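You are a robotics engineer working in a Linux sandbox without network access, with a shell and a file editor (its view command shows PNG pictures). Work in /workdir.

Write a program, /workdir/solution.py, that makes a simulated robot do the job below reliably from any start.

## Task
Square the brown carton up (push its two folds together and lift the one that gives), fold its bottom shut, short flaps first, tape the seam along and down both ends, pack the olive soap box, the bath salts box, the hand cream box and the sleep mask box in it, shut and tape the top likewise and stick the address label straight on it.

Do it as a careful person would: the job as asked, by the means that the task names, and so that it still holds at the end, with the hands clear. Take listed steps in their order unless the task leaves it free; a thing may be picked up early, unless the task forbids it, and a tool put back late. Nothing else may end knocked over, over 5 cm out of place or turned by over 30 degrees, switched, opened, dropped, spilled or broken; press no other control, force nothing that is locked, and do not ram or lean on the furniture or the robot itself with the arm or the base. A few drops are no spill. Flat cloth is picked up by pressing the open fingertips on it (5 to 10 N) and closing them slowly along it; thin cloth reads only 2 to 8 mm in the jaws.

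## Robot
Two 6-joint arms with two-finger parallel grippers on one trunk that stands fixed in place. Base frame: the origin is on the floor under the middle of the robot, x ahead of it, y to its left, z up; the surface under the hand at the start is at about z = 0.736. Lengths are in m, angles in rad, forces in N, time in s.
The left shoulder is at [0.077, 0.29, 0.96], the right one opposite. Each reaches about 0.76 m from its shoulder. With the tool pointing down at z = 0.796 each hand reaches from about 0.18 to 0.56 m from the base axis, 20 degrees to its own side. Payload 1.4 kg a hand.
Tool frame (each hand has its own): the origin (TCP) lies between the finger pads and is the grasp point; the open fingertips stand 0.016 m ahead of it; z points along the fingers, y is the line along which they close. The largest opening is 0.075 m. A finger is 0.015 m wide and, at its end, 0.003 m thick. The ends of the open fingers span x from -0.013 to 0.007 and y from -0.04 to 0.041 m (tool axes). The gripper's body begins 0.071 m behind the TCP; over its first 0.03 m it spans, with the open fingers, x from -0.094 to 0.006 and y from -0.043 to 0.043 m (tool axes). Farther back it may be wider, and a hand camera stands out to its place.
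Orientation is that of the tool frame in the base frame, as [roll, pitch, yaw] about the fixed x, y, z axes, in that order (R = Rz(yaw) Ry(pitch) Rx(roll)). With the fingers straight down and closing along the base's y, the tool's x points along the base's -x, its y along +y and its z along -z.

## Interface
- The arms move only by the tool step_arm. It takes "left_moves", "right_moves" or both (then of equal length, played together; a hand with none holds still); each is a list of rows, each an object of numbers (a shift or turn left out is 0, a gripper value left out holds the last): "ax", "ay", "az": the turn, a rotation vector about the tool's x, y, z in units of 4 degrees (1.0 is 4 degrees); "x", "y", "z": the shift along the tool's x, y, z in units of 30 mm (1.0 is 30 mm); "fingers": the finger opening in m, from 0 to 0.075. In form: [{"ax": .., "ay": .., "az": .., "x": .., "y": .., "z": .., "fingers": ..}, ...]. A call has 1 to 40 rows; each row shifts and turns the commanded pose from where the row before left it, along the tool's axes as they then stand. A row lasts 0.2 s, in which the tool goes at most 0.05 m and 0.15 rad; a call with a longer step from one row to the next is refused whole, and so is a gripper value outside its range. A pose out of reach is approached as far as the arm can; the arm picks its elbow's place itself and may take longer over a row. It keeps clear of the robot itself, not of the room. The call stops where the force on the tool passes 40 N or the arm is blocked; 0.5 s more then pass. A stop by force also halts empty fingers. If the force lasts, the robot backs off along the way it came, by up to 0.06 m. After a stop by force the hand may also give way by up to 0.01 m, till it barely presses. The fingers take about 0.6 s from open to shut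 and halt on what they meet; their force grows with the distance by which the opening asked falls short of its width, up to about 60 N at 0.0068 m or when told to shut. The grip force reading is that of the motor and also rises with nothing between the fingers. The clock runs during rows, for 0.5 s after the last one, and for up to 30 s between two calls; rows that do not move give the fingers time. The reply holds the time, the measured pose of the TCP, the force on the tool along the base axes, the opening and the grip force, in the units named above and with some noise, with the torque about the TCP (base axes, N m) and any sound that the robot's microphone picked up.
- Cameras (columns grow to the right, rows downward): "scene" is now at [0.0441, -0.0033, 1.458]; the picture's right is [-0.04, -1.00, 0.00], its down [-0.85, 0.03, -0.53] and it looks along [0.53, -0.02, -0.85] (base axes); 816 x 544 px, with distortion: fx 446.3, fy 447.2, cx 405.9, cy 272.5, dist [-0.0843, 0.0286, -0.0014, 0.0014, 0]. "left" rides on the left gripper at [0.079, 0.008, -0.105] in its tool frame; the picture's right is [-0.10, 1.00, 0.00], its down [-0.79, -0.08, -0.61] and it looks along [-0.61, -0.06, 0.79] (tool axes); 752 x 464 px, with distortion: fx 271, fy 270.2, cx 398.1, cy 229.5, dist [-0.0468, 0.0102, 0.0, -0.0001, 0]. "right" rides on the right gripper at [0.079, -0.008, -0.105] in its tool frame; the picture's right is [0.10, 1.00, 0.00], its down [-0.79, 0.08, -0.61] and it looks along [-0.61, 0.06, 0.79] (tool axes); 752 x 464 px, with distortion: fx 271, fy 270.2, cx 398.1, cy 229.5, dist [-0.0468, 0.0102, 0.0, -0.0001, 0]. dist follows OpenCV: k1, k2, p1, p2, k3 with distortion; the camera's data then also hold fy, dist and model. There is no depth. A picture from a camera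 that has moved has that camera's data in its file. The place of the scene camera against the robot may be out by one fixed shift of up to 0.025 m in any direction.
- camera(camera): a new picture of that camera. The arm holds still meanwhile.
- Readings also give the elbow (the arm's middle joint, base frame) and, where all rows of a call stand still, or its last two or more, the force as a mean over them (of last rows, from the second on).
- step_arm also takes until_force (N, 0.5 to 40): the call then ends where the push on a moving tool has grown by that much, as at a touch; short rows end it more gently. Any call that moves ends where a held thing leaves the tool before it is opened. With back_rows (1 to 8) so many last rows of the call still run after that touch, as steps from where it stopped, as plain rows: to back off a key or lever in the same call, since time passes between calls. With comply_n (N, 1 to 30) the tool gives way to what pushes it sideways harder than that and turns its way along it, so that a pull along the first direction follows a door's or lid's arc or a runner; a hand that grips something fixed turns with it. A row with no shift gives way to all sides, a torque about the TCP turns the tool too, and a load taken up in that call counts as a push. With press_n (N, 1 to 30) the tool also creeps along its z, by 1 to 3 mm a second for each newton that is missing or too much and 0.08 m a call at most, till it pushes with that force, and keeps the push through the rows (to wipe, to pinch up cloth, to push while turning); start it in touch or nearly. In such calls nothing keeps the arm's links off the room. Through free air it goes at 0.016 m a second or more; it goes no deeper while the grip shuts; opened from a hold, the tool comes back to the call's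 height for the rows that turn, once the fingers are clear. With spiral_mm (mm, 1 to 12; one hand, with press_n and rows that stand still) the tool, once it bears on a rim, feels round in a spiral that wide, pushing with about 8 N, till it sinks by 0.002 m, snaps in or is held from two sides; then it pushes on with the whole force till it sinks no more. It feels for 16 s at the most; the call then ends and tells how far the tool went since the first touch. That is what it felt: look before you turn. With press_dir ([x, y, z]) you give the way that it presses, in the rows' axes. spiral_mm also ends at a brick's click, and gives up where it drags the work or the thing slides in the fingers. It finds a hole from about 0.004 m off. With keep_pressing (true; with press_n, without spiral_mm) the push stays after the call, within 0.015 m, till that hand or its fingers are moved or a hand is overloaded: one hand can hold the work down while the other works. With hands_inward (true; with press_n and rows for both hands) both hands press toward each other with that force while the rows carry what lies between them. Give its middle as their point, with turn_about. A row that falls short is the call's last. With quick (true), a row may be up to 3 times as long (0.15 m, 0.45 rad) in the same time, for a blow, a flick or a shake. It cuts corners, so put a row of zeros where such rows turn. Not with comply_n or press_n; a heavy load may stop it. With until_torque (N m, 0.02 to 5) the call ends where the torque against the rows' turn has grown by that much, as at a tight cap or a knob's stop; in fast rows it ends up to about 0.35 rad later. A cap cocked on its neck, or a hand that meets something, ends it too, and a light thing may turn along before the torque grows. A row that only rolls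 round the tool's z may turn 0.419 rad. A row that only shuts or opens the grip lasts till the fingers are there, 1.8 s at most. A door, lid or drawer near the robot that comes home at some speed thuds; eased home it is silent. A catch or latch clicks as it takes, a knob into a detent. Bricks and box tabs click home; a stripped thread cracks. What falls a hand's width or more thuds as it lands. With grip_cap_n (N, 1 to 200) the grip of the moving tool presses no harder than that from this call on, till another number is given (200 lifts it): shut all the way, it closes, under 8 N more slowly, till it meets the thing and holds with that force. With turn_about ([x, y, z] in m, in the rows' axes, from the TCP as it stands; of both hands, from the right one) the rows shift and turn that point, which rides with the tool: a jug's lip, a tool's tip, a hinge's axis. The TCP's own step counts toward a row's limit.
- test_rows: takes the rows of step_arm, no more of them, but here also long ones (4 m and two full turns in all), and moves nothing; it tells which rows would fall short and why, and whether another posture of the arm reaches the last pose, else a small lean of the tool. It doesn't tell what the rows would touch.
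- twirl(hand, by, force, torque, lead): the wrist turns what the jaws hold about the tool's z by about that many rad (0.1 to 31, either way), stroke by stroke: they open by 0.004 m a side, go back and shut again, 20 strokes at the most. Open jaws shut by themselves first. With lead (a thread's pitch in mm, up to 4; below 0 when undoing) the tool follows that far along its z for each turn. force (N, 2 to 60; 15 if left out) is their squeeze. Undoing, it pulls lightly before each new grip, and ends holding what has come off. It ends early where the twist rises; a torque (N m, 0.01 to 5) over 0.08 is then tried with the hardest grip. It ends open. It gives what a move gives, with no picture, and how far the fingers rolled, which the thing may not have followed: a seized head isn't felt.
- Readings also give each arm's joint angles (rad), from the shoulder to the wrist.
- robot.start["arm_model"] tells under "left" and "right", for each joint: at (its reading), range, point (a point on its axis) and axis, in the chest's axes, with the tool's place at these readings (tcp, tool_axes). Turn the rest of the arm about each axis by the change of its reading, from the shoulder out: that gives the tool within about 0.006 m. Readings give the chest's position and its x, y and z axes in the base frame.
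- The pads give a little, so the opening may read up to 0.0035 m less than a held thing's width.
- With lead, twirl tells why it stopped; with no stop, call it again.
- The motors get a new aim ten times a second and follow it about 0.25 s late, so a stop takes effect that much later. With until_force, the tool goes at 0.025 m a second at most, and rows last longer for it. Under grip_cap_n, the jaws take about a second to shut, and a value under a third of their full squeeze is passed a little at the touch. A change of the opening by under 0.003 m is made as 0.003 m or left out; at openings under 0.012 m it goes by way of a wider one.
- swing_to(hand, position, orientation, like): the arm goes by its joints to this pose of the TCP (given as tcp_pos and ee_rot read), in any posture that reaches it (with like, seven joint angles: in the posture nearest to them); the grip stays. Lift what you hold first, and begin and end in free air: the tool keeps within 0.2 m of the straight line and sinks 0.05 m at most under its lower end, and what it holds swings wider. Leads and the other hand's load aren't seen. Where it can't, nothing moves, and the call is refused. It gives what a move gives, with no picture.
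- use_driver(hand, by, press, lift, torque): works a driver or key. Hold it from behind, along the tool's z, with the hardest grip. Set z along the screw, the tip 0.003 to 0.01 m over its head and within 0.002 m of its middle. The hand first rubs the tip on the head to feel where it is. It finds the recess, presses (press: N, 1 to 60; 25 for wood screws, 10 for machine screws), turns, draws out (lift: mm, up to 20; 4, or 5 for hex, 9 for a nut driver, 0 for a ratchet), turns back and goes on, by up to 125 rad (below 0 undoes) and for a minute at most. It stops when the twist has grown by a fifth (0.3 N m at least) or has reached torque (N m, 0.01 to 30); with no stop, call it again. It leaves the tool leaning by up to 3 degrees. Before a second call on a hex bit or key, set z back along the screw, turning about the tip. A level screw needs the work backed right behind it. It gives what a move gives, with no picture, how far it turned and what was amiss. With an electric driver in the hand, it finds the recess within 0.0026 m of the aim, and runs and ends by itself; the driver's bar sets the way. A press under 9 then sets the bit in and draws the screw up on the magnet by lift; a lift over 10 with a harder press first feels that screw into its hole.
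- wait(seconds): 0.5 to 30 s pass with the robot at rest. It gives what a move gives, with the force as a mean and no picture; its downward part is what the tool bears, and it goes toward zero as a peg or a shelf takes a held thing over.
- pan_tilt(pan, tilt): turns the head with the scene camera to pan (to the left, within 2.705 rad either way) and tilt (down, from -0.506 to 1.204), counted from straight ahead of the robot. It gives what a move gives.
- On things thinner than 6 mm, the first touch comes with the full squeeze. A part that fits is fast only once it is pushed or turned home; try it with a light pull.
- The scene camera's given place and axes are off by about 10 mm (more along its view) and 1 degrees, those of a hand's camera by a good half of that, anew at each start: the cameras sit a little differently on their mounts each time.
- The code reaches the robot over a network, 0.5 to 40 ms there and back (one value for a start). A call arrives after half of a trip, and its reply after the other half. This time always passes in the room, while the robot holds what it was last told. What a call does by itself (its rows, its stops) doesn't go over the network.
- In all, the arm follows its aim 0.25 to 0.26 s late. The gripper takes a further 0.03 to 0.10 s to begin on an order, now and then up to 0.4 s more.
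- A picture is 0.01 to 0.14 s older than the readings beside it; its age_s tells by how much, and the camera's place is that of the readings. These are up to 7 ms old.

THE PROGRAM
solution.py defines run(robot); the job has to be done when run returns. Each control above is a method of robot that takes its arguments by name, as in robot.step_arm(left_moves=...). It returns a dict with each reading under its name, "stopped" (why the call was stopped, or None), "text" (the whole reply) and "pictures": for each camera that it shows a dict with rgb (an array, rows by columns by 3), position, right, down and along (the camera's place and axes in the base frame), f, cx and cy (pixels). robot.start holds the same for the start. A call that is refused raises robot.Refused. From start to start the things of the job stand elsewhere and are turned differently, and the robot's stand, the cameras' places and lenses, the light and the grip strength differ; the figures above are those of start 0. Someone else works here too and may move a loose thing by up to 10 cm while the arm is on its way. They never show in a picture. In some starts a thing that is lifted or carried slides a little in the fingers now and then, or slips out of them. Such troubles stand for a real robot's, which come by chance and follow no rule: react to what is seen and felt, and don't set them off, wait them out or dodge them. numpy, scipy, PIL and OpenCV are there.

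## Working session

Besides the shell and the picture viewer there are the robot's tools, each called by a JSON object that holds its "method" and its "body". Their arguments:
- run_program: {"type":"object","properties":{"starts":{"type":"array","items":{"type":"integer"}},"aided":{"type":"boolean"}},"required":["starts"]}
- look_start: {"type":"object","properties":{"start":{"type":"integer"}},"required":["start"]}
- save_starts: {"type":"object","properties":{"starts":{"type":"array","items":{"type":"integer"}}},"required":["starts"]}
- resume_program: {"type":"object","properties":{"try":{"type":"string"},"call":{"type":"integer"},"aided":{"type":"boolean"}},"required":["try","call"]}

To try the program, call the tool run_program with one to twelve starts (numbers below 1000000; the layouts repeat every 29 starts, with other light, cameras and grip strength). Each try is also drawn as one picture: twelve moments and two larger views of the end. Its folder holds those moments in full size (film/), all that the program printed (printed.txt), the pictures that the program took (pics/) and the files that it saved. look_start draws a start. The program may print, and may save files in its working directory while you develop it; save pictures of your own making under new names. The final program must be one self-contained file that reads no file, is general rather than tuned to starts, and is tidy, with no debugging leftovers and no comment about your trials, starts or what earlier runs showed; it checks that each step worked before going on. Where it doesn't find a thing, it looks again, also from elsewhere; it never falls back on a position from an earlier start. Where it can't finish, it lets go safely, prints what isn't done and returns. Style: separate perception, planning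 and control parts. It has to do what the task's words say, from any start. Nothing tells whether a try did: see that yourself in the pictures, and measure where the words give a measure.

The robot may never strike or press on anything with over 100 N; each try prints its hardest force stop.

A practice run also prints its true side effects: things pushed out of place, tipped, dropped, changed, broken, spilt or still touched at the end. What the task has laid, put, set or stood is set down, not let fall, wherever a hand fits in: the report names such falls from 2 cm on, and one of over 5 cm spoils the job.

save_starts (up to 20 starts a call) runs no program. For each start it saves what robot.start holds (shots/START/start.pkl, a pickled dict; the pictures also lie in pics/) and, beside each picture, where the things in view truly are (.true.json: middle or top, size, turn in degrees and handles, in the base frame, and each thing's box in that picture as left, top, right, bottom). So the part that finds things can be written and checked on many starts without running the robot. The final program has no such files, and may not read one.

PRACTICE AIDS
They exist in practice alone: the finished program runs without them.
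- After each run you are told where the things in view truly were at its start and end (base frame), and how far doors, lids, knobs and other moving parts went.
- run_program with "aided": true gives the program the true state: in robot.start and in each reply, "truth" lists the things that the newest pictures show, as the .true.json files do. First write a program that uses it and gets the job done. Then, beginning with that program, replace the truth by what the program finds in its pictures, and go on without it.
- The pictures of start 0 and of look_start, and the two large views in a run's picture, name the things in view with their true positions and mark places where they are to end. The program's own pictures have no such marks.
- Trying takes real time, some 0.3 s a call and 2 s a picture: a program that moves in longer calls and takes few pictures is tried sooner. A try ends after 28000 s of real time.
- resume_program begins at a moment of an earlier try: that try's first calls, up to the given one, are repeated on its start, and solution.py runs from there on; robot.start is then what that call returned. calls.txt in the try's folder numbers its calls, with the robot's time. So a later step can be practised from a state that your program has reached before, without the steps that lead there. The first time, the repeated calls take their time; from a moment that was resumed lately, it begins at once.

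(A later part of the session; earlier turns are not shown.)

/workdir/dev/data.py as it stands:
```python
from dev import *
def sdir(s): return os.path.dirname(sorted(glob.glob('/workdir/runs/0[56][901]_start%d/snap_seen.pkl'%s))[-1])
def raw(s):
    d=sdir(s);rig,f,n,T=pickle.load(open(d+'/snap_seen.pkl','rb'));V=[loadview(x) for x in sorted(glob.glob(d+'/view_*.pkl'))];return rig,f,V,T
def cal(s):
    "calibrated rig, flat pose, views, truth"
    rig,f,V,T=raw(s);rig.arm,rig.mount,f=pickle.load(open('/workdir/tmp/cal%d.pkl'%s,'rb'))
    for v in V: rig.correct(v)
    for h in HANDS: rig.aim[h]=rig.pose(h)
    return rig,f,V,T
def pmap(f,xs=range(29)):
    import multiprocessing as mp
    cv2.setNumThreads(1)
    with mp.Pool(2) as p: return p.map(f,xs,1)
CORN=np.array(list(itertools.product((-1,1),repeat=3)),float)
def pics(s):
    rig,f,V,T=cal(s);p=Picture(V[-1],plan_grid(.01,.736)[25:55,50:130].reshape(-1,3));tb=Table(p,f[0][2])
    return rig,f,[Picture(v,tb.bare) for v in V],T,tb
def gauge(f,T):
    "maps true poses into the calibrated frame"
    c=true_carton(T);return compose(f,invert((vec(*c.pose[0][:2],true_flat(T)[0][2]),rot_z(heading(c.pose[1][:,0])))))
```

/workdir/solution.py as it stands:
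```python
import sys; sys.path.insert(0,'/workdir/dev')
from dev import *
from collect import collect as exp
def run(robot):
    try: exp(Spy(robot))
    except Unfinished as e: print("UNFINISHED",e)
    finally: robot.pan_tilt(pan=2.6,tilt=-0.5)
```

```bash
cd /workdir; for r in 036 055 057 058; do echo "#### $r"; cat runs/${r}_*/solution.py | sed -n '3,100p' | grep -v "^def run\|^    try\|^    except\|finally"; done; for r in 021 022 029 033 036 037; do echo "## $r"; cut -c1-150 runs/${r}_*/printed.txt | grep -v "^#" | sed 's/top\[.*//' | head -14; done
```

```text
#### 036
def exp(robot):
    rig,(F,c)=restore(robot,'033','one');table=F[0][2];O=true_boxes(robot.T);c.angle=SQUARE;w=.035
    def st(cam=None): show(rig);return cstate(rig,cam,guess=c)
    RL=leaning(c,'left',30,25);RR=leaning(c,'right',30,0,'short',-1)
    rig.point['right']=vec(0,-.025,.016);rig.point['left']=vec(0,w/2,.016)
    go(rig,step=.008,right=press(rig,'right',c,RIGHT,75,leaning(c,'right',25,20),.05,0,3))
    go(rig,step=.008,fingers=dict(left=w),left=press(rig,'left',c,LEFT,arc(-15,80),RL,.055,-.02,2));st('scene')
    rig.point=dict(left=TIP,right=TIP)
    go(rig,step=.012,fingers=dict(left=0,right=0),left=press(rig,'left',c,LEFT,100,RL,.045,.02,4),right=press(rig,'right',c,RIGHT,100,RR,.06,.02,3));st('scene')
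    H=lambda x,z:pushing(holding(place(c.pose,(x,.03,SHORT_HINGE+z)),RR),-3*UP)
    go(rig,step=.01,right=[H(0,.0),H(-.045,-.002),H(-.045,-.015)]);st('scene')
    go(rig,step=.02,left=shifted(rig.aim['left'][:2],vec(0,.07,.1)));c=st();snap(rig,'shorts',(F,c))
    RL=leaning(c,'left',40,20,'short')
    travel(rig,'left',press(rig,'left',c,NEAR,-25,RL,.07,-.08,0)[0],O+c.panels())
    go(rig,step=.008,left=press(rig,'left',c,NEAR,arc(-10,40),RL,.065,-.08,1.5));st()
    go(rig,step=.008,left=press(rig,'left',c,NEAR,arc(50,80),RL,.05,-.08,4));st('scene');snap(rig,'near',(F,c))
#### 055
def exp(robot):
    rig,(F,c)=restore(robot,'049','lying');table=F[0][2]
    c=cstate(rig,'scene',c)
    Fr=lambda z,a:(vec(.43,-.17,table+z),rot_z(rad(-95))@rot_x(-rad(a)))
    F0=lambda:(place(c.pose,(0,0,-.012)),rot_z(heading(c.pose[1][:,0])))
    c=carry(rig,c,[F0(),Fr(.15,10),Fr(.155,45),Fr(.11,80),Fr(.084,88)])
    if not robot.now: c.pose=rolled(c.pose,-SQUARE,table,0)
    snap(rig,'lying',(F,c))
    c=carry(rig,c,[F0(),Fr(.11,10),Fr(.118,50),Fr(.09,80),Fr(.0645,88)])
    snap(rig,'upright',(F,c))
#### 057
def exp(robot):
    rig,(F,c)=restore(robot,'049','lying');table=F[0][2]
    for h in HANDS: rig.trim[h]*=0
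    c=cstate(rig,'scene',c);l=robot.T['address label'];O=true_boxes(robot.T,['address label'])+c.panels()
    L=(vec(*l['centre']),rot_z(rad(l['yaw']+90)))
    def lab(cam=None):
        T=rig.look(cam).truth if cam else robot.now;t=T.get('address label');show(rig,'left')
        if t: print('    label',t['centre'],t['yaw'],t.get('tilt'),t['size'],t['foot_top_z'],np.round(local(rig.pose('left'),t['centre'])*1000))
    P=compose(L,holding((-.057+.018,0,-.003),tool(0,65,90)))
    rig.grip(left=.036,right=.075)
    travel(rig,'right',(vec(.3,-.3,1.05),tool(0,30)),O)
    travel(rig,'left',shifted(P,vec(-.035,0,.005)),O);show(rig,'left');rig.settle('left');lab()
    go(rig,left=P,step=.01);lab('left');rig.grip(left=0);lab('left')
    go(rig,left=shifted(P,vec(-.005,0,.02)),step=.008);lab('left')
    go(rig,left=shifted(P,vec(-.02,0,.06)),step=.008);lab('left')
    go(rig,left=shifted(P,vec(-.06,0,.14)),step=.015);lab('left');lab('scene')
    snap(rig,'label',(F,c))
#### 058
def exp(robot):
    rig,(F,c)=restore(robot,'057','label');table=F[0][2]
    O=true_boxes(robot.T,['address label'])+c.panels()
    def lab(cam=None):
        T=rig.look(cam).truth if cam else robot.now;t=T.get('address label');show(rig)
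        if t: print('    label',np.round(local(c.pose,t['centre']),3),t['yaw'],t.get('tilt'),t['foot_top_z'],[k for k in t if k not in('name','centre','size','yaw','tilt','foot_top_z','box')])
    L=compose(c.pose,(vec(0,-.035,.0525),np.eye(3)))
    P=lambda x,z:compose(L,holding((x,0,z),tool(0,60,90)))
    D=lambda x,z,N=0:pushing(holding(place(L,(x,0,z)),leaning(c,'right',25,0,'short')),-N*UP)
    rig.trim['left']*=0;travel(rig,'left',P(-.013,.1),O);rig.settle('left');lab('scene')
    travel(rig,'right',D(.1,.06)[:2],O,fingers=dict(right=.045));rig.settle('right')
    go(rig,left=P(-.013,.062),step=.01);lab()
    go(rig,left=P(-.029,.04),step=.01);lab()
    go(rig,left=P(-.038,.012),step=.01);lab('left')
    go(rig,right=[D(.04,.02),D(.04,0),D(.04,0,7)],step=.015);lab('scene')
    go(rig,right=[D(.04,.01),D(.015,.01),D(.015,0),D(.015,0,7)],step=.015);lab()
    rig.grip(left=.014);lab('left')
    go(rig,left=P(-.075,.018),step=.008);lab('left')
    go(rig,left=P(-.13,.06),step=.02);lab('left')
    x0=.015
    for x in (-.01,-.03,-.05): go(rig,right=[D(x0,.01),D(x,.01),D(x,0),D(x,0,7)],step=.015);x0=x;lab()
    go(rig,right=[D(x0,.02),D(.12,.08)]);lab('left');lab('scene');rig.wait(10);lab('right')
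## 021
   #52 CARTON None None None bw=178 lw=2 rw=2
   #53 CARTON None None None bw=178 lw=2 rw=2
   #54 CARTON None None None bw=178 lw=2 rw=2
   #55 CARTON None None None bw=178 lw=2.1 rw=2
   #56 CARTON None None None bw=178 lw=2.1 rw=2.1
   #57 CARTON None None None bw=178 lw=2.1 rw=2.1
   #62 CARTON [0.415, -0.134, 0.743] -92.0 0 bw=178 lw=2 rw=2
   #70 CARTON [0.414, -0.135, 0.743] -92.0 0 bw=178 lw=2 rw=2
   #71 CARTON [0.415, -0.135, 0.748] -92.0 3 bw=178 lw=2 rw=2
   #72 CARTON [0.415, -0.135, 0.749] -92.0 3 bw=178 lw=2 rw=2
   #73 CARTON [0.415, -0.134, 0.75] -92.0 4 bw=178 lw=2 rw=2
   #74 CARTON [0.415, -0.134, 0.75] -92.0 4 bw=178 lw=2 rw=2
   #75 CARTON [0.415, -0.134, 0.75] -92.0 4 bw=178 lw=2 rw=2
   #80 CARTON [0.415, -0.135, 0.743] -92.0 0 bw=178 lw=2 rw=2
## 022
   #96 CARTON None None None bw=172.9 lw=7.1 rw=7.1
   #97 CARTON None None None bw=174.2 lw=5.8 rw=5.8
   #98 CARTON None None None bw=174.2 lw=5.8 rw=5.8
   #99 CARTON None None None bw=174.2 lw=5.8 rw=5.8
   #100 CARTON None None None bw=174.2 lw=5.8 rw=5.8
   #101 CARTON None None None bw=174.2 lw=5.8 rw=5.8
   #102 CARTON None None None bw=174.2 lw=5.8 rw=5.8
   #103 CARTON None None None bw=121.9 lw=58.1 rw=58.1
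   #104 CARTON [0.418, -0.133, 0.746] -91.0 1 bw=121.3 lw=58.7 rw=58.7
SNAP sixty call 105
   #106 CARTON [0.416, -0.133, 0.744] -92.0 1 bw=102.7 lw=77.3 rw=77.3
   #107 CARTON [0.414, -0.142, 0.744] -93.0 1 bw=88.2 ltf=2.7 lw=91.8 rw=91.8
   #108 CARTON [0.414, -0.142, 0.744] -93.0 1 bw=88.2 ltf=2.7 lw=91.8 rw=91.8
   #109 CARTON [0.416, -0.133, 0.743] -92.0 0 bw=150.5 ltf=1.5 lw=29.5 rw=29.5
## 029
   #126  C[ 0.416 -0.201  0.787] yaw-92 z[-1.    0.04  0.  ] th32.0 bot[0 0 0 -7] 
   #128  C[ 0.409 -0.208  0.794] yaw-91 z[-1.    0.02  0.09] th30.0 bot[0 0 0 -38] 
   #130  C[ 0.342 -0.194  0.887] yaw-118 z[-0.86  0.2   0.47] th61.1 bot[0 0 0 -18] 
   #134  C[0.468 0.028 0.949] yaw-89 z[-0.88 -0.25  0.42] th62.0 bot[0 0 0 -17] 
   #141  C[ 0.464 -0.008  0.997] yaw-95 z[-0.81  0.02  0.59] th47.9 bot[0 1 0 1] 
SNAP two call 141
   #143  C[ 0.468 -0.004  1.005] yaw-93 z[-0.83  0.04  0.56] th131.3 bot[0 0 0 1] 
   #145  C[ 0.466 -0.006  1.001] yaw-95 z[-0.81  0.03  0.58] th77.1 bot[0 0 0 2] 
   #147  C[0.477 0.02  0.961] yaw-90 z[-0.84 -0.25  0.49] th94.3 bot[0 0 0 -15] 
   #150  C[0.539 0.057 1.036] yaw-37 z[-0.57 -0.16  0.8 ] th95.0 bot[0 0 0 -20] 
   #152  C[0.493 0.016 0.975] yaw-78 z[-0.77 -0.3   0.57] th95.0 bot[0 0 0 -18] 
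   #154  C[0.492 0.016 0.975] yaw-79 z[-0.77 -0.3   0.57] th95.0 bot[0 0 0 -18] 
SNAP bent call 155
## 033
   #150  C[ 0.381 -0.15   0.874] yaw-92 z[0.   0.01 1.  ] th91.0 bot[0 25 0 -36] 
   #151  C[ 0.383 -0.148  0.875] yaw-91 z[0.   0.02 1.  ] th90.6 bot[0 19 0 -35] 
   #152  C[ 0.384 -0.149  0.875] yaw-91 z[0.   0.02 1.  ] th90.7 bot[0 20 0 -36] 
   #153  C[ 0.384 -0.149  0.875] yaw-91 z[0.   0.02 1.  ] th90.7 bot[0 20 0 -36] 
   #154  C[ 0.383 -0.148  0.872] yaw-91 z[ 0. -0.  1.] th90.6 bot[0 36 0 -37] 
   #155  C[ 0.383 -0.148  0.872] yaw-91 z[0. 0. 1.] th90.6 bot[0 66 0 -37] 
   #156  C[ 0.383 -0.148  0.872] yaw-91 z[0. 0. 1.] th90.6 bot[0 66 0 -37] 
SNAP one call 156
   #157  C[ 0.387 -0.148  0.873] yaw-89 z[0. 0. 1.] th88.9 bot[0 38 0 -37] 
   #158  C[ 0.395 -0.148  0.873] yaw-85 z[0. 0. 1.] th84.8 bot[0 32 0 -37] 
   #159  C[ 0.395 -0.148  0.873] yaw-85 z[-0.  0.  1.] th84.8 bot[0 43 -2 -37] 
   #160  C[ 0.395 -0.148  0.872] yaw-85 z[ 0. -0.  1.] th85.0 bot[0 66 -6 -37] 
   #162  C[ 0.395 -0.148  0.872] yaw-85 z[-0.  0.  1.] th85.4 bot[0 42 -2 -37] 
   #163  C[ 0.397 -0.148  0.873] yaw-84 z[0. 0. 1.] th84.4 bot[0 39 -2 -37] 
## 036
   #159  C[ 0.388 -0.143  0.872] yaw-91 z[-0.  0.  1.] th87.4 bot[0 69 -1 69] 
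   #161  C[ 0.384 -0.148  0.872] yaw-92 z[ 0. -0.  1.] th87.6 bot[-1 86 -1 86] 
   #163  C[ 0.389 -0.13   0.872] yaw-80 z[0. 0. 1.] th87.6 bot[-1 88 -1 99] 
   #164  C[ 0.389 -0.129  0.872] yaw-80 z[ 0. -0.  1.] th87.6 bot[-1 88 -1 55] 
SNAP shorts call 164
   #166  C[ 0.407 -0.127  0.872] yaw-88 z[ 0. -0.  1.] th92.3 bot[4 88 -1 55] 
   #168  C[ 0.41  -0.127  0.872] yaw-89 z[ 0. -0.  1.] th92.3 bot[5 88 -1 55] 
SNAP near call 168
## 037
   #165  C[ 0.389 -0.129  0.872] yaw-80 z[-0. -0.  1.] th87.6 bot[-1 50 -1 55] 
   #170  C[ 0.389 -0.125  0.872] yaw-80 z[-0.  0.  1.] th87.6 bot[-1 119 -1 119] 
   #172  C[ 0.389 -0.125  0.872] yaw-80 z[-0.  0.  1.] th87.5 bot[-1 145 -1 146] 
   #174  C[ 0.391 -0.131  0.872] yaw-82 z[0. 0. 1.] th87.6 bot[-1 81 -1 82] 
   #180  C[ 0.391 -0.131  0.872] yaw-82 z[0. 0. 1.] th87.6 bot[-1 95 -1 108] 
SNAP held call 180
   #181  C[ 0.411 -0.127  0.872] yaw-92 z[0. 0. 1.] th89.7 bot[4 96 -1 108] 
   #183  C[ 0.423 -0.127  0.872] yaw-96 z[0. 0. 1.] th89.1 bot[2 96 -1 108] 
   #184  C[ 0.423 -0.127  0.872] yaw-96 z[-0.  0.  1.] th88.9 bot[2 81 -1 81] 
   #186  C[ 0.427 -0.126  0.872] yaw-97 z[-0.  0.  1.] th88.1 bot[4 81 -1 81] 
SNAP near call 186
!! ease right -0.024 -0.24
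!! slack right -0.01 [ 0.518 -0.173  0.992] [  4.  48.  40.  92.  40. -82.]
   #191  C[ 0.427 -0.126  0.872] yaw-97 z[0. 0. 1.] th88.1 bot[4 81 -1 81] 
```

```bash
cd /workdir && wc -l src/*.py dev/*.py && cat src/00_base.py src/05_things.py
```

```text
   295 src/00_base.py
    77 src/05_things.py
   231 src/10_control.py
   161 src/20_pictures.py
   139 src/30_calib.py
   164 src/35_outlines.py
   130 src/50_plan.py
     3 dev/build.py
    22 dev/collect.py
    21 dev/data.py
   281 dev/dev.py
    15 dev/dry.py
    82 dev/flatfit.py
    34 dev/ident.py
   149 dev/lib.py
    16 dev/v.py
    22 dev/view.py
    11 dev/vis.py
  1853 total
"""Make up a flat carton, pack four boxes in it, tape it and label it, with two arms.

The parts, in order: geometry and the robot's model, control, perception, planning, the job.
Poses are (position, rotation matrix) in the base frame; lengths are in m and angles in rad.
"""
import itertools

import cv2
import numpy as np
from scipy import ndimage
from scipy.optimize import least_squares
from scipy.spatial import ConvexHull
from scipy.spatial.distance import cdist
from scipy.spatial.transform import Rotation

# ======================================================================================
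# Geometry
# ======================================================================================

rad, deg, norm = np.radians, np.degrees, np.linalg.norm
X, Y, UP = np.eye(3)


def vec(*values):
    return np.array(values, float)


def unit(v):
    return np.asarray(v, float) / norm(v)


def level(v):
    """The horizontal direction of a vector."""
    return unit([v[0], v[1], 0.0])


def cross(a, b):
    return vec(a[1] * b[2] - a[2] * b[1], a[2] * b[0] - a[0] * b[2], a[0] * b[1] - a[1] * b[0])


def heading(v):
    return np.arctan2(v[1], v[0])


def wrap(angle, period=2 * np.pi):
    return (angle + period / 2) % period - period / 2


def rot_x(a):
    c, s = np.cos(a), np.sin(a)
    return np.array([[1, 0, 0], [0, c, -s], [0, s, c]])


def rot_y(a):
    c, s = np.cos(a), np.sin(a)
    return np.array([[c, 0, s], [0, 1, 0], [-s, 0, c]])


def rot_z(a):
    c, s = np.cos(a), np.sin(a)
    return np.array([[c, -s, 0], [s, c, 0], [0, 0, 1]])


def turn(v):
    """The rotation matrix of a rotation vector."""
    return cv2.Rodrigues(np.asarray(v, float))[0]


def turn_of(R):
    """The rotation vector of a rotation matrix."""
    return Rotation.from_matrix(R).as_rotvec()


def compose(a, b):
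    return a[0] + a[1] @ b[0], a[1] @ b[1]


def invert(a):
    return -a[1].T @ a[0], a[1].T


def place(pose, points):
    """Points given in a pose's frame, in the outer frame."""
    return pose[0] + np.asarray(points, float) @ pose[1].T


def local(pose, points):
    """Points given in the outer frame, in a pose's frame."""
    return (np.asarray(points, float) - pose[0]) @ pose[1]


def shifted(pose, by):
    return (pose[0] + by,) + pose[1:]


def swung(pose, pivot, rotation):
    """The pose turned about a point by a rotation vector."""
    Q = turn(rotation)
    return pivot + Q @ (pose[0] - pivot), Q @ pose[1]


def pushing(pose, force):
    """A pose in which the tool also pushes with a force."""
    return pose[0], pose[1], np.asarray(force, float)


def push_of(pose):
    return pose[2] if len(pose) > 2 else np.zeros(3)


def blend(a, b, t):
    return a[0] + (b[0] - a[0]) * t, a[1] @ turn(turn_of(a[1].T @ b[1]) * t), push_of(a) + (push_of(b) - push_of(a)) * t


def apart(a, b):
    """Distance and angle between two poses."""
    return norm(a[0] - b[0]), np.arccos(np.clip((np.sum(a[1] * b[1]) - 1) / 2, -1, 1))


def search(ease, start, spread, enough=0.012, rounds=40, tries=3):
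    """Numbers near `start` for which ease(numbers) is as large as can be, up to `enough`; and that ease.

    An evolution strategy that learns its spread, begun anew and wider if it ends short."""
    start, spread = np.array(start, float), np.array(spread, float)
    count, rng = len(start), np.random.default_rng(0)
    weights = unit(np.log(count + 4.5) - np.log(np.arange(1, count + 5))) ** 2

    def rated(z):
        value = ease(start + z * spread)
        return min(value, enough) - 0.001 * z @ z / count, value, z

    best = rated(np.zeros(count))
    for attempt in range(tries):
        middle, covariance = rng.normal(0, attempt / 2, count), np.eye(count) * (1 + attempt)
        for done in range(rounds):
            if best[1] >= enough and (done > 5 or not best[2].any()):
                break
            brood = sorted(map(rated, rng.multivariate_normal(middle, covariance, 2 * len(weights))), key=lambda r: -r[0])
            best = max(best, brood[0], key=lambda r: r[0])
            steps = np.array([z for _, _, z in brood[:len(weights)]]) - middle
            middle, covariance = middle + weights @ steps, 0.8 * covariance + 0.2 * (steps.T * weights) @ steps
        if best[1] > enough / 3:
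            break
    return start + best[2] * spread, best[1]


# ======================================================================================
# The robot's model
# ======================================================================================

HANDS = ("left", "right")
SIDE = {"left": 1, "right": -1}
OTHER = {"left": "right", "right": "left"}
DOWN = np.diag([-1.0, 1.0, -1.0])
OPEN = 0.075
TIP = vec(0.0, 0.0, 0.016)                    # end of the fingers, tool frame
JOINT_MIN = vec(-2.58, -1.535, 0.035, -1.535, 0.035, -2.059)
JOINT_MAX = vec(2.58, 2.059, 3.054, 1.535, 3.106, 2.059)
UPPER_ARM, FOREARM, WRIST_LINK = 0.264, vec(0.245, 0.0, 0.06), 0.074
WRIST_TO_TCP = vec(0.044, 0.0, 0.1663)
STIFFNESS = vec(80.0, 80.0, 80.0, 10.0, 10.0, 10.0)   # of the motors, N m per rad
FLEX = vec(1.2, 1.2, 1.2, 9.0, 8.0, 8.0) * 1e-3   # sag that the motors miss, rad per N m of the arm's weight
GIVE = 0.5 * FLEX                                 # the same for loads on the tool


# Balls (x, y, z, radius) that cover one finger, from its inner face outward, and the rest of the hand.
FINGER_BALLS = np.array([(0.001, 0.001, 0.012, 0.004), (-0.004, 0.003, 0.002, 0.005)]
                        + [(x, 0.006, -0.012, 0.0065) for x in (-0.002, -0.018)]
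                        + [(x, 0.01, -0.03, 0.0105) for x in (-0.006, -0.023, -0.04)]
                        + [(x, 0.018, -0.057, 0.0165) for x in (-0.011, -0.042, -0.073)])
HAND_BALLS = np.array([(x, y, -0.086, 0.017) for x in (-0.079, -0.056, -0.032, -0.009) for y in (-0.029, 0.0, 0.029)]
                      + [(x, 0.0, -0.123, 0.01) for x in (0.0, 0.02, 0.04, 0.06)] + [(0.089, 0.0, -0.121, 0.02)]
                      + [(-0.044, 0.0, z, 0.031) for z in (-0.115, -0.14, -0.166)])
FOREARM_BALLS = np.array([(x, 0.0, 0.06, 0.038) for x in (0.245, 0.205, 0.165)]
                         + [(0.125, 0.0, 0.053, 0.04), (0.085, 0.0, 0.046, 0.046), (0.04, 0.0, 0.04, 0.055), (0.0, 0.0, 0.0, 0.05)])


def hand_balls(width):
    finger = FINGER_BALLS + (0.0, width / 2, 0.0, 0.0)
    return np.vstack([finger, finger * (1, -1, 1, 1), HAND_BALLS])


class Arm:
    """The links of one arm, with its shoulder shifted from the nominal place."""

    def __init__(self, hand, shift=(0.0, 0.0, 0.0)):
        self.side = SIDE[hand]
        self.shoulder = vec(0.06, 0.3 * self.side, 0.96) + shift

    def chain(self, q):
        """Tool pose, and a point and the axis of each joint."""
        s = self.side
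        R1 = rot_z(-s * q[0])
        p2 = self.shoulder + 0.02 * R1[:, 0]
        p3 = p2 + R1 @ vec(np.sin(q[1]), 0, np.cos(q[1])) * UPPER_ARM
        p4 = p3 + R1 @ rot_y(q[1] + q[2] - np.pi / 2) @ FOREARM
        R4 = R1 @ rot_y(q[1] + q[2] + q[3] - np.pi)
        p5 = p4 - WRIST_LINK * R4[:, 2]
        R5 = R4 @ rot_x(s * (q[4] - np.pi / 2))
        R = R5 @ rot_z(s * q[5]) @ DOWN
        points = np.array([self.shoulder, p2, p3, p4, p5, p5])
        axes = np.array([-s * UP, R1[:, 1], R1[:, 1], R1[:, 1], s * R4[:, 0], s * R5[:, 2]])
        return (p5 + R @ WRIST_TO_TCP, R), points, axes

    def forward(self, q):
        return self.chain(q)[0]

    def inverse(self, pose):
        """Joint angles for a tool pose, and by how far the arm is too short (it is stretched then)."""
        s = self.side
        w = pose[0] - pose[1] @ WRIST_TO_TCP - self.shoulder
        yaw = heading(w)
        R = rot_z(-yaw) @ pose[1]
        pitch = np.arctan2(R[0, 2], R[2, 2])
        r = np.hypot(w[0], w[1]) - 0.02 - WRIST_LINK * np.sin(pitch)
        z = w[2] - WRIST_LINK * np.cos(pitch)
        fore, d = norm(FOREARM), max(np.hypot(r, z), 1e-6)
        c = (d * d + UPPER_ARM ** 2 - fore ** 2) / (2 * d * UPPER_ARM)
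        q2 = np.arctan2(r, z) - np.arccos(min(max(c, -1), 1))
        q3 = np.arctan2(r - UPPER_ARM * np.sin(q2), z - UPPER_ARM * np.cos(q2)) + np.arctan2(FOREARM[2], FOREARM[0]) - q2
        M = rot_y(pitch - np.pi).T @ R @ DOWN
        q = vec(-s * yaw, q2, q3 % (2 * np.pi), wrap(pitch - q2 - q3),
                np.pi / 2 + s * np.arctan2(-M[1, 2], M[2, 2]), s * np.arctan2(-M[0, 1], M[0, 0]))
        return q, d - UPPER_ARM - fore

    def joints(self, pose):
        return self.inverse(pose)[0]

    def jacobian(self, q, at):
        """How a point of the tool moves with each joint, 3 by 6."""
        pose, points, axes = self.chain(q)
        return np.cross(axes, place(pose, at) - points).T

    def balls(self, q, width):
        """Centres and radii of balls that cover the fingers, the hand and the arm, in that order."""
        pose, points, axes = self.chain(q)
        p2, p3, p4, p5 = points[1:5]
        hand, wrist = hand_balls(width), self.side * axes[4]
        forearm = (p3, rot_z(-self.side * q[0]) @ rot_y(q[1] + q[2] - np.pi / 2))
        centres = [place(pose, hand[:, :3]), p5 + 0.055 * wrist, p5 + 0.025 * wrist, (p4 + p5) / 2 + 0.03 * wrist,
                   place(forearm, FOREARM_BALLS[:, :3]), p3 + np.outer((0.2, 0.4, 0.6, 0.8), p2 - p3)]
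        return np.vstack(centres), np.r_[hand[:, 3], 0.037, 0.033, 0.033, FOREARM_BALLS[:, 3], [0.042] * 4]

    def gravity_torques(self, q):
        (_, R), points, axes = self.chain(q)
        p2, p3, p4, p5 = points[1:5]
        centres = np.array([p2, (p2 + p3) / 2, (p3 + p4) / 2, 0.3 * p4 + 0.7 * p5, p5 + 0.03 * R[:, 2], p5 + 0.085 * R[:, 2]])
        weights = 9.81 * vec(0.0, 1.24, 0.85, 0.46, 0.35, 0.51)
        arms = np.cumsum((weights[:, None] * centres)[::-1], 0)[::-1] - np.cumsum(weights[::-1])[::-1, None] * points
        return arms[:, 0] * axes[:, 1] - arms[:, 1] * axes[:, 0]


NOMINAL = {hand: Arm(hand) for hand in HANDS}


class TrueArm(Arm):
    """An arm as it really is: its joints are off from their readings and give under its weight."""

    def __init__(self, hand, shift=(0.0, 0.0, 0.0), offset=(0.0,) * 6):
        super().__init__(hand, shift)
        self.offset = np.array(offset)

    def from_reading(self, q):
        return q + self.offset + FLEX * self.gravity_torques(q)

    def to_reading(self, q):
        return q - self.offset - FLEX * self.gravity_torques(q)

    def margin(self, q, short):
        return min((q - self.offset - JOINT_MIN).min(), (JOINT_MAX - q + self.offset).min(), -12.0 * (short + 0.002))

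    def slack(self, pose):
        """How far inside the arm's reach a pose is, in rad of the tightest joint; below 0 is outside."""
        return self.margin(*self.inverse(pose))


def tool(yaw=0.0, pitch=0.0, roll=0.0):
    """Tool rotation from degrees: pitch 0 points down and 90 level, toward the heading yaw."""
    return rot_z(rad(yaw)) @ rot_y(-rad(pitch)) @ DOWN @ rot_z(rad(roll))


def pointing(z, y):
    """The tool rotation with the fingers along z that closes as nearly along y as it can."""
    z = unit(z)
    x = unit(cross(y, z))
    return np.column_stack([x, cross(z, x), z])


def holding(point, R, at=TIP):
    """The tool pose with rotation R that brings its own point `at` to a point."""
    return np.asarray(point, float) - R @ at, R


class Unfinished(Exception):
    """A step cannot be done; the text says which."""


# ======================================================================================
# The things' models
# ======================================================================================

LONG, SHORT, BOARD = 0.22, 0.16, 0.004        # the carton's inner length and width, its board
FLAP = 0.081
LONG_HINGE, SHORT_HINGE = 0.0505, 0.0465      # from the middle of the walls to the flaps' creases
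INSET = 0.003                                 # of a flap's side from its wall's corner
NEAR, RIGHT, FAR, LEFT = range(4)             # the walls of the standing carton
END_WALL = {"left": LEFT, "right": RIGHT}
UPPER, LOWER = range(2)
SQUARE = np.pi / 2
FLAT_HALF = vec((LONG + SHORT) / 2, LONG_HINGE + FLAP, 0.007)


class Carton:
    """Four hinged walls round the z axis, the long ones along x, with a flap at either end of each.

    `angle` is that of the near left corner. A flap is at 0 in line with its wall and at SQUARE when shut."""

    def __init__(self, pose, angle=SQUARE, flaps=None):
        self.pose, self.angle = pose, angle
        self.flaps = np.zeros((2, 4)) if flaps is None else np.array(flaps, float)

    def wall(self, wall):
        """A wall's frame: in the middle of its board, x along it, y inward and z along the carton's axis."""
        slant = vec(np.cos(self.angle), np.sin(self.angle), 0.0)
        middle = (-SHORT * slant, LONG * X, SHORT * slant, -LONG * X)[wall] / 2
        R = rot_z(np.pi * (wall // 2) + self.angle * (wall % 2))
        return compose(self.pose, (middle - BOARD / 2 * R[:, 1], R))

    def flap(self, wall, end=UPPER, angle=None):
        """A flap's frame: in the middle of its crease, x along that, y inward and z to its free edge."""
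        angle = self.flaps[end, wall] if angle is None else angle
        R = rot_y(np.pi * end)
        return compose(self.wall(wall), ((LONG_HINGE, SHORT_HINGE)[wall % 2] * R[:, 2], R @ rot_x(-angle)))

    def panels(self):
        """The walls, the upper flaps and the lower flaps, as boxes: pose and half sizes."""
        halves = [vec((LONG, SHORT)[wall % 2] / 2, BOARD / 2, (LONG_HINGE, SHORT_HINGE)[wall % 2]) for wall in range(4)]
        return [(self.wall(wall), halves[wall]) for wall in range(4)] + [
            (compose(self.flap(wall, end), (FLAP / 2 * UP, np.eye(3))), vec(halves[wall][0] - INSET, BOARD / 2, FLAP / 2))
            for end in (UPPER, LOWER) for wall in range(4)]


CORNERS = np.array(list(itertools.product((-1.0, 1.0), repeat=3)))
GOODS = ("olive soap box", "bath salts box", "hand cream box", "sleep mask box")
LABEL_HALF = vec(0.057, 0.038, 0.0)           # x along the label, from its free end to its feeder
FEEDER = (vec(0.026, 0.0, -0.0375), np.eye(3)), vec(0.059, 0.06, 0.0375)


def corners(box):
    return place(box[0], CORNERS * box[1])


def within_frame(pose, boxes):
    """Boxes given in a pose's frame, in the outer frame."""
    return [(compose(pose, own), half) for own, half in boxes]


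def drum(x, y, radius, *heights):
    angles = np.linspace(0, 2 * np.pi, 16, endpoint=False)
    return np.array([(x + radius * np.cos(a), y + radius * np.sin(a), z) for z in heights for a in angles])


# The tape gun: x from its handle to its roller, z along the roll's axis and up when it lies on its plate.
GUN_HEIGHT, GUN_WEIGHT = 0.029, 4.3
ROLL, ROLLER, GUN_CENTRE = vec(0.04, 0.01, 0.0), vec(0.141, -0.05, 0.0), vec(0.026, 0.0, -0.01)
HANDLE = (vec(-0.09, -0.018, 0.0), np.eye(3)), vec(0.063, 0.011, 0.015)
GUN_BOXES = [HANDLE, ((ROLL, np.eye(3)), vec(0.048, 0.048, 0.029)), ((vec(0.115, -0.035, 0.0), rot_z(-0.5)), vec(0.042, 0.018, 0.029))]
GUN_ROOM = (vec(0.0, -0.02, 0.0), np.eye(3)), vec(0.16, 0.085, GUN_HEIGHT)
GUN_BALLS = np.array([(x, -0.018, 0.0, 0.018) for x in (-0.14, -0.115, -0.09, -0.04)]
                     + [(0.04 + 0.028 * np.cos(a), 0.01 + 0.028 * np.sin(a), 0.0, 0.029) for a in np.arange(6) * np.pi / 3]
                     + [(x, y, z, 0.015) for x, y in ((0.141, -0.05), (0.11, -0.033)) for z in (-0.014, 0.014)])
GUN_PARTS = [corners(HANDLE), drum(0.04, 0.01, 0.0527, -0.024, 0.024), drum(0.04, 0.01, 0.036, 0.024)]
```

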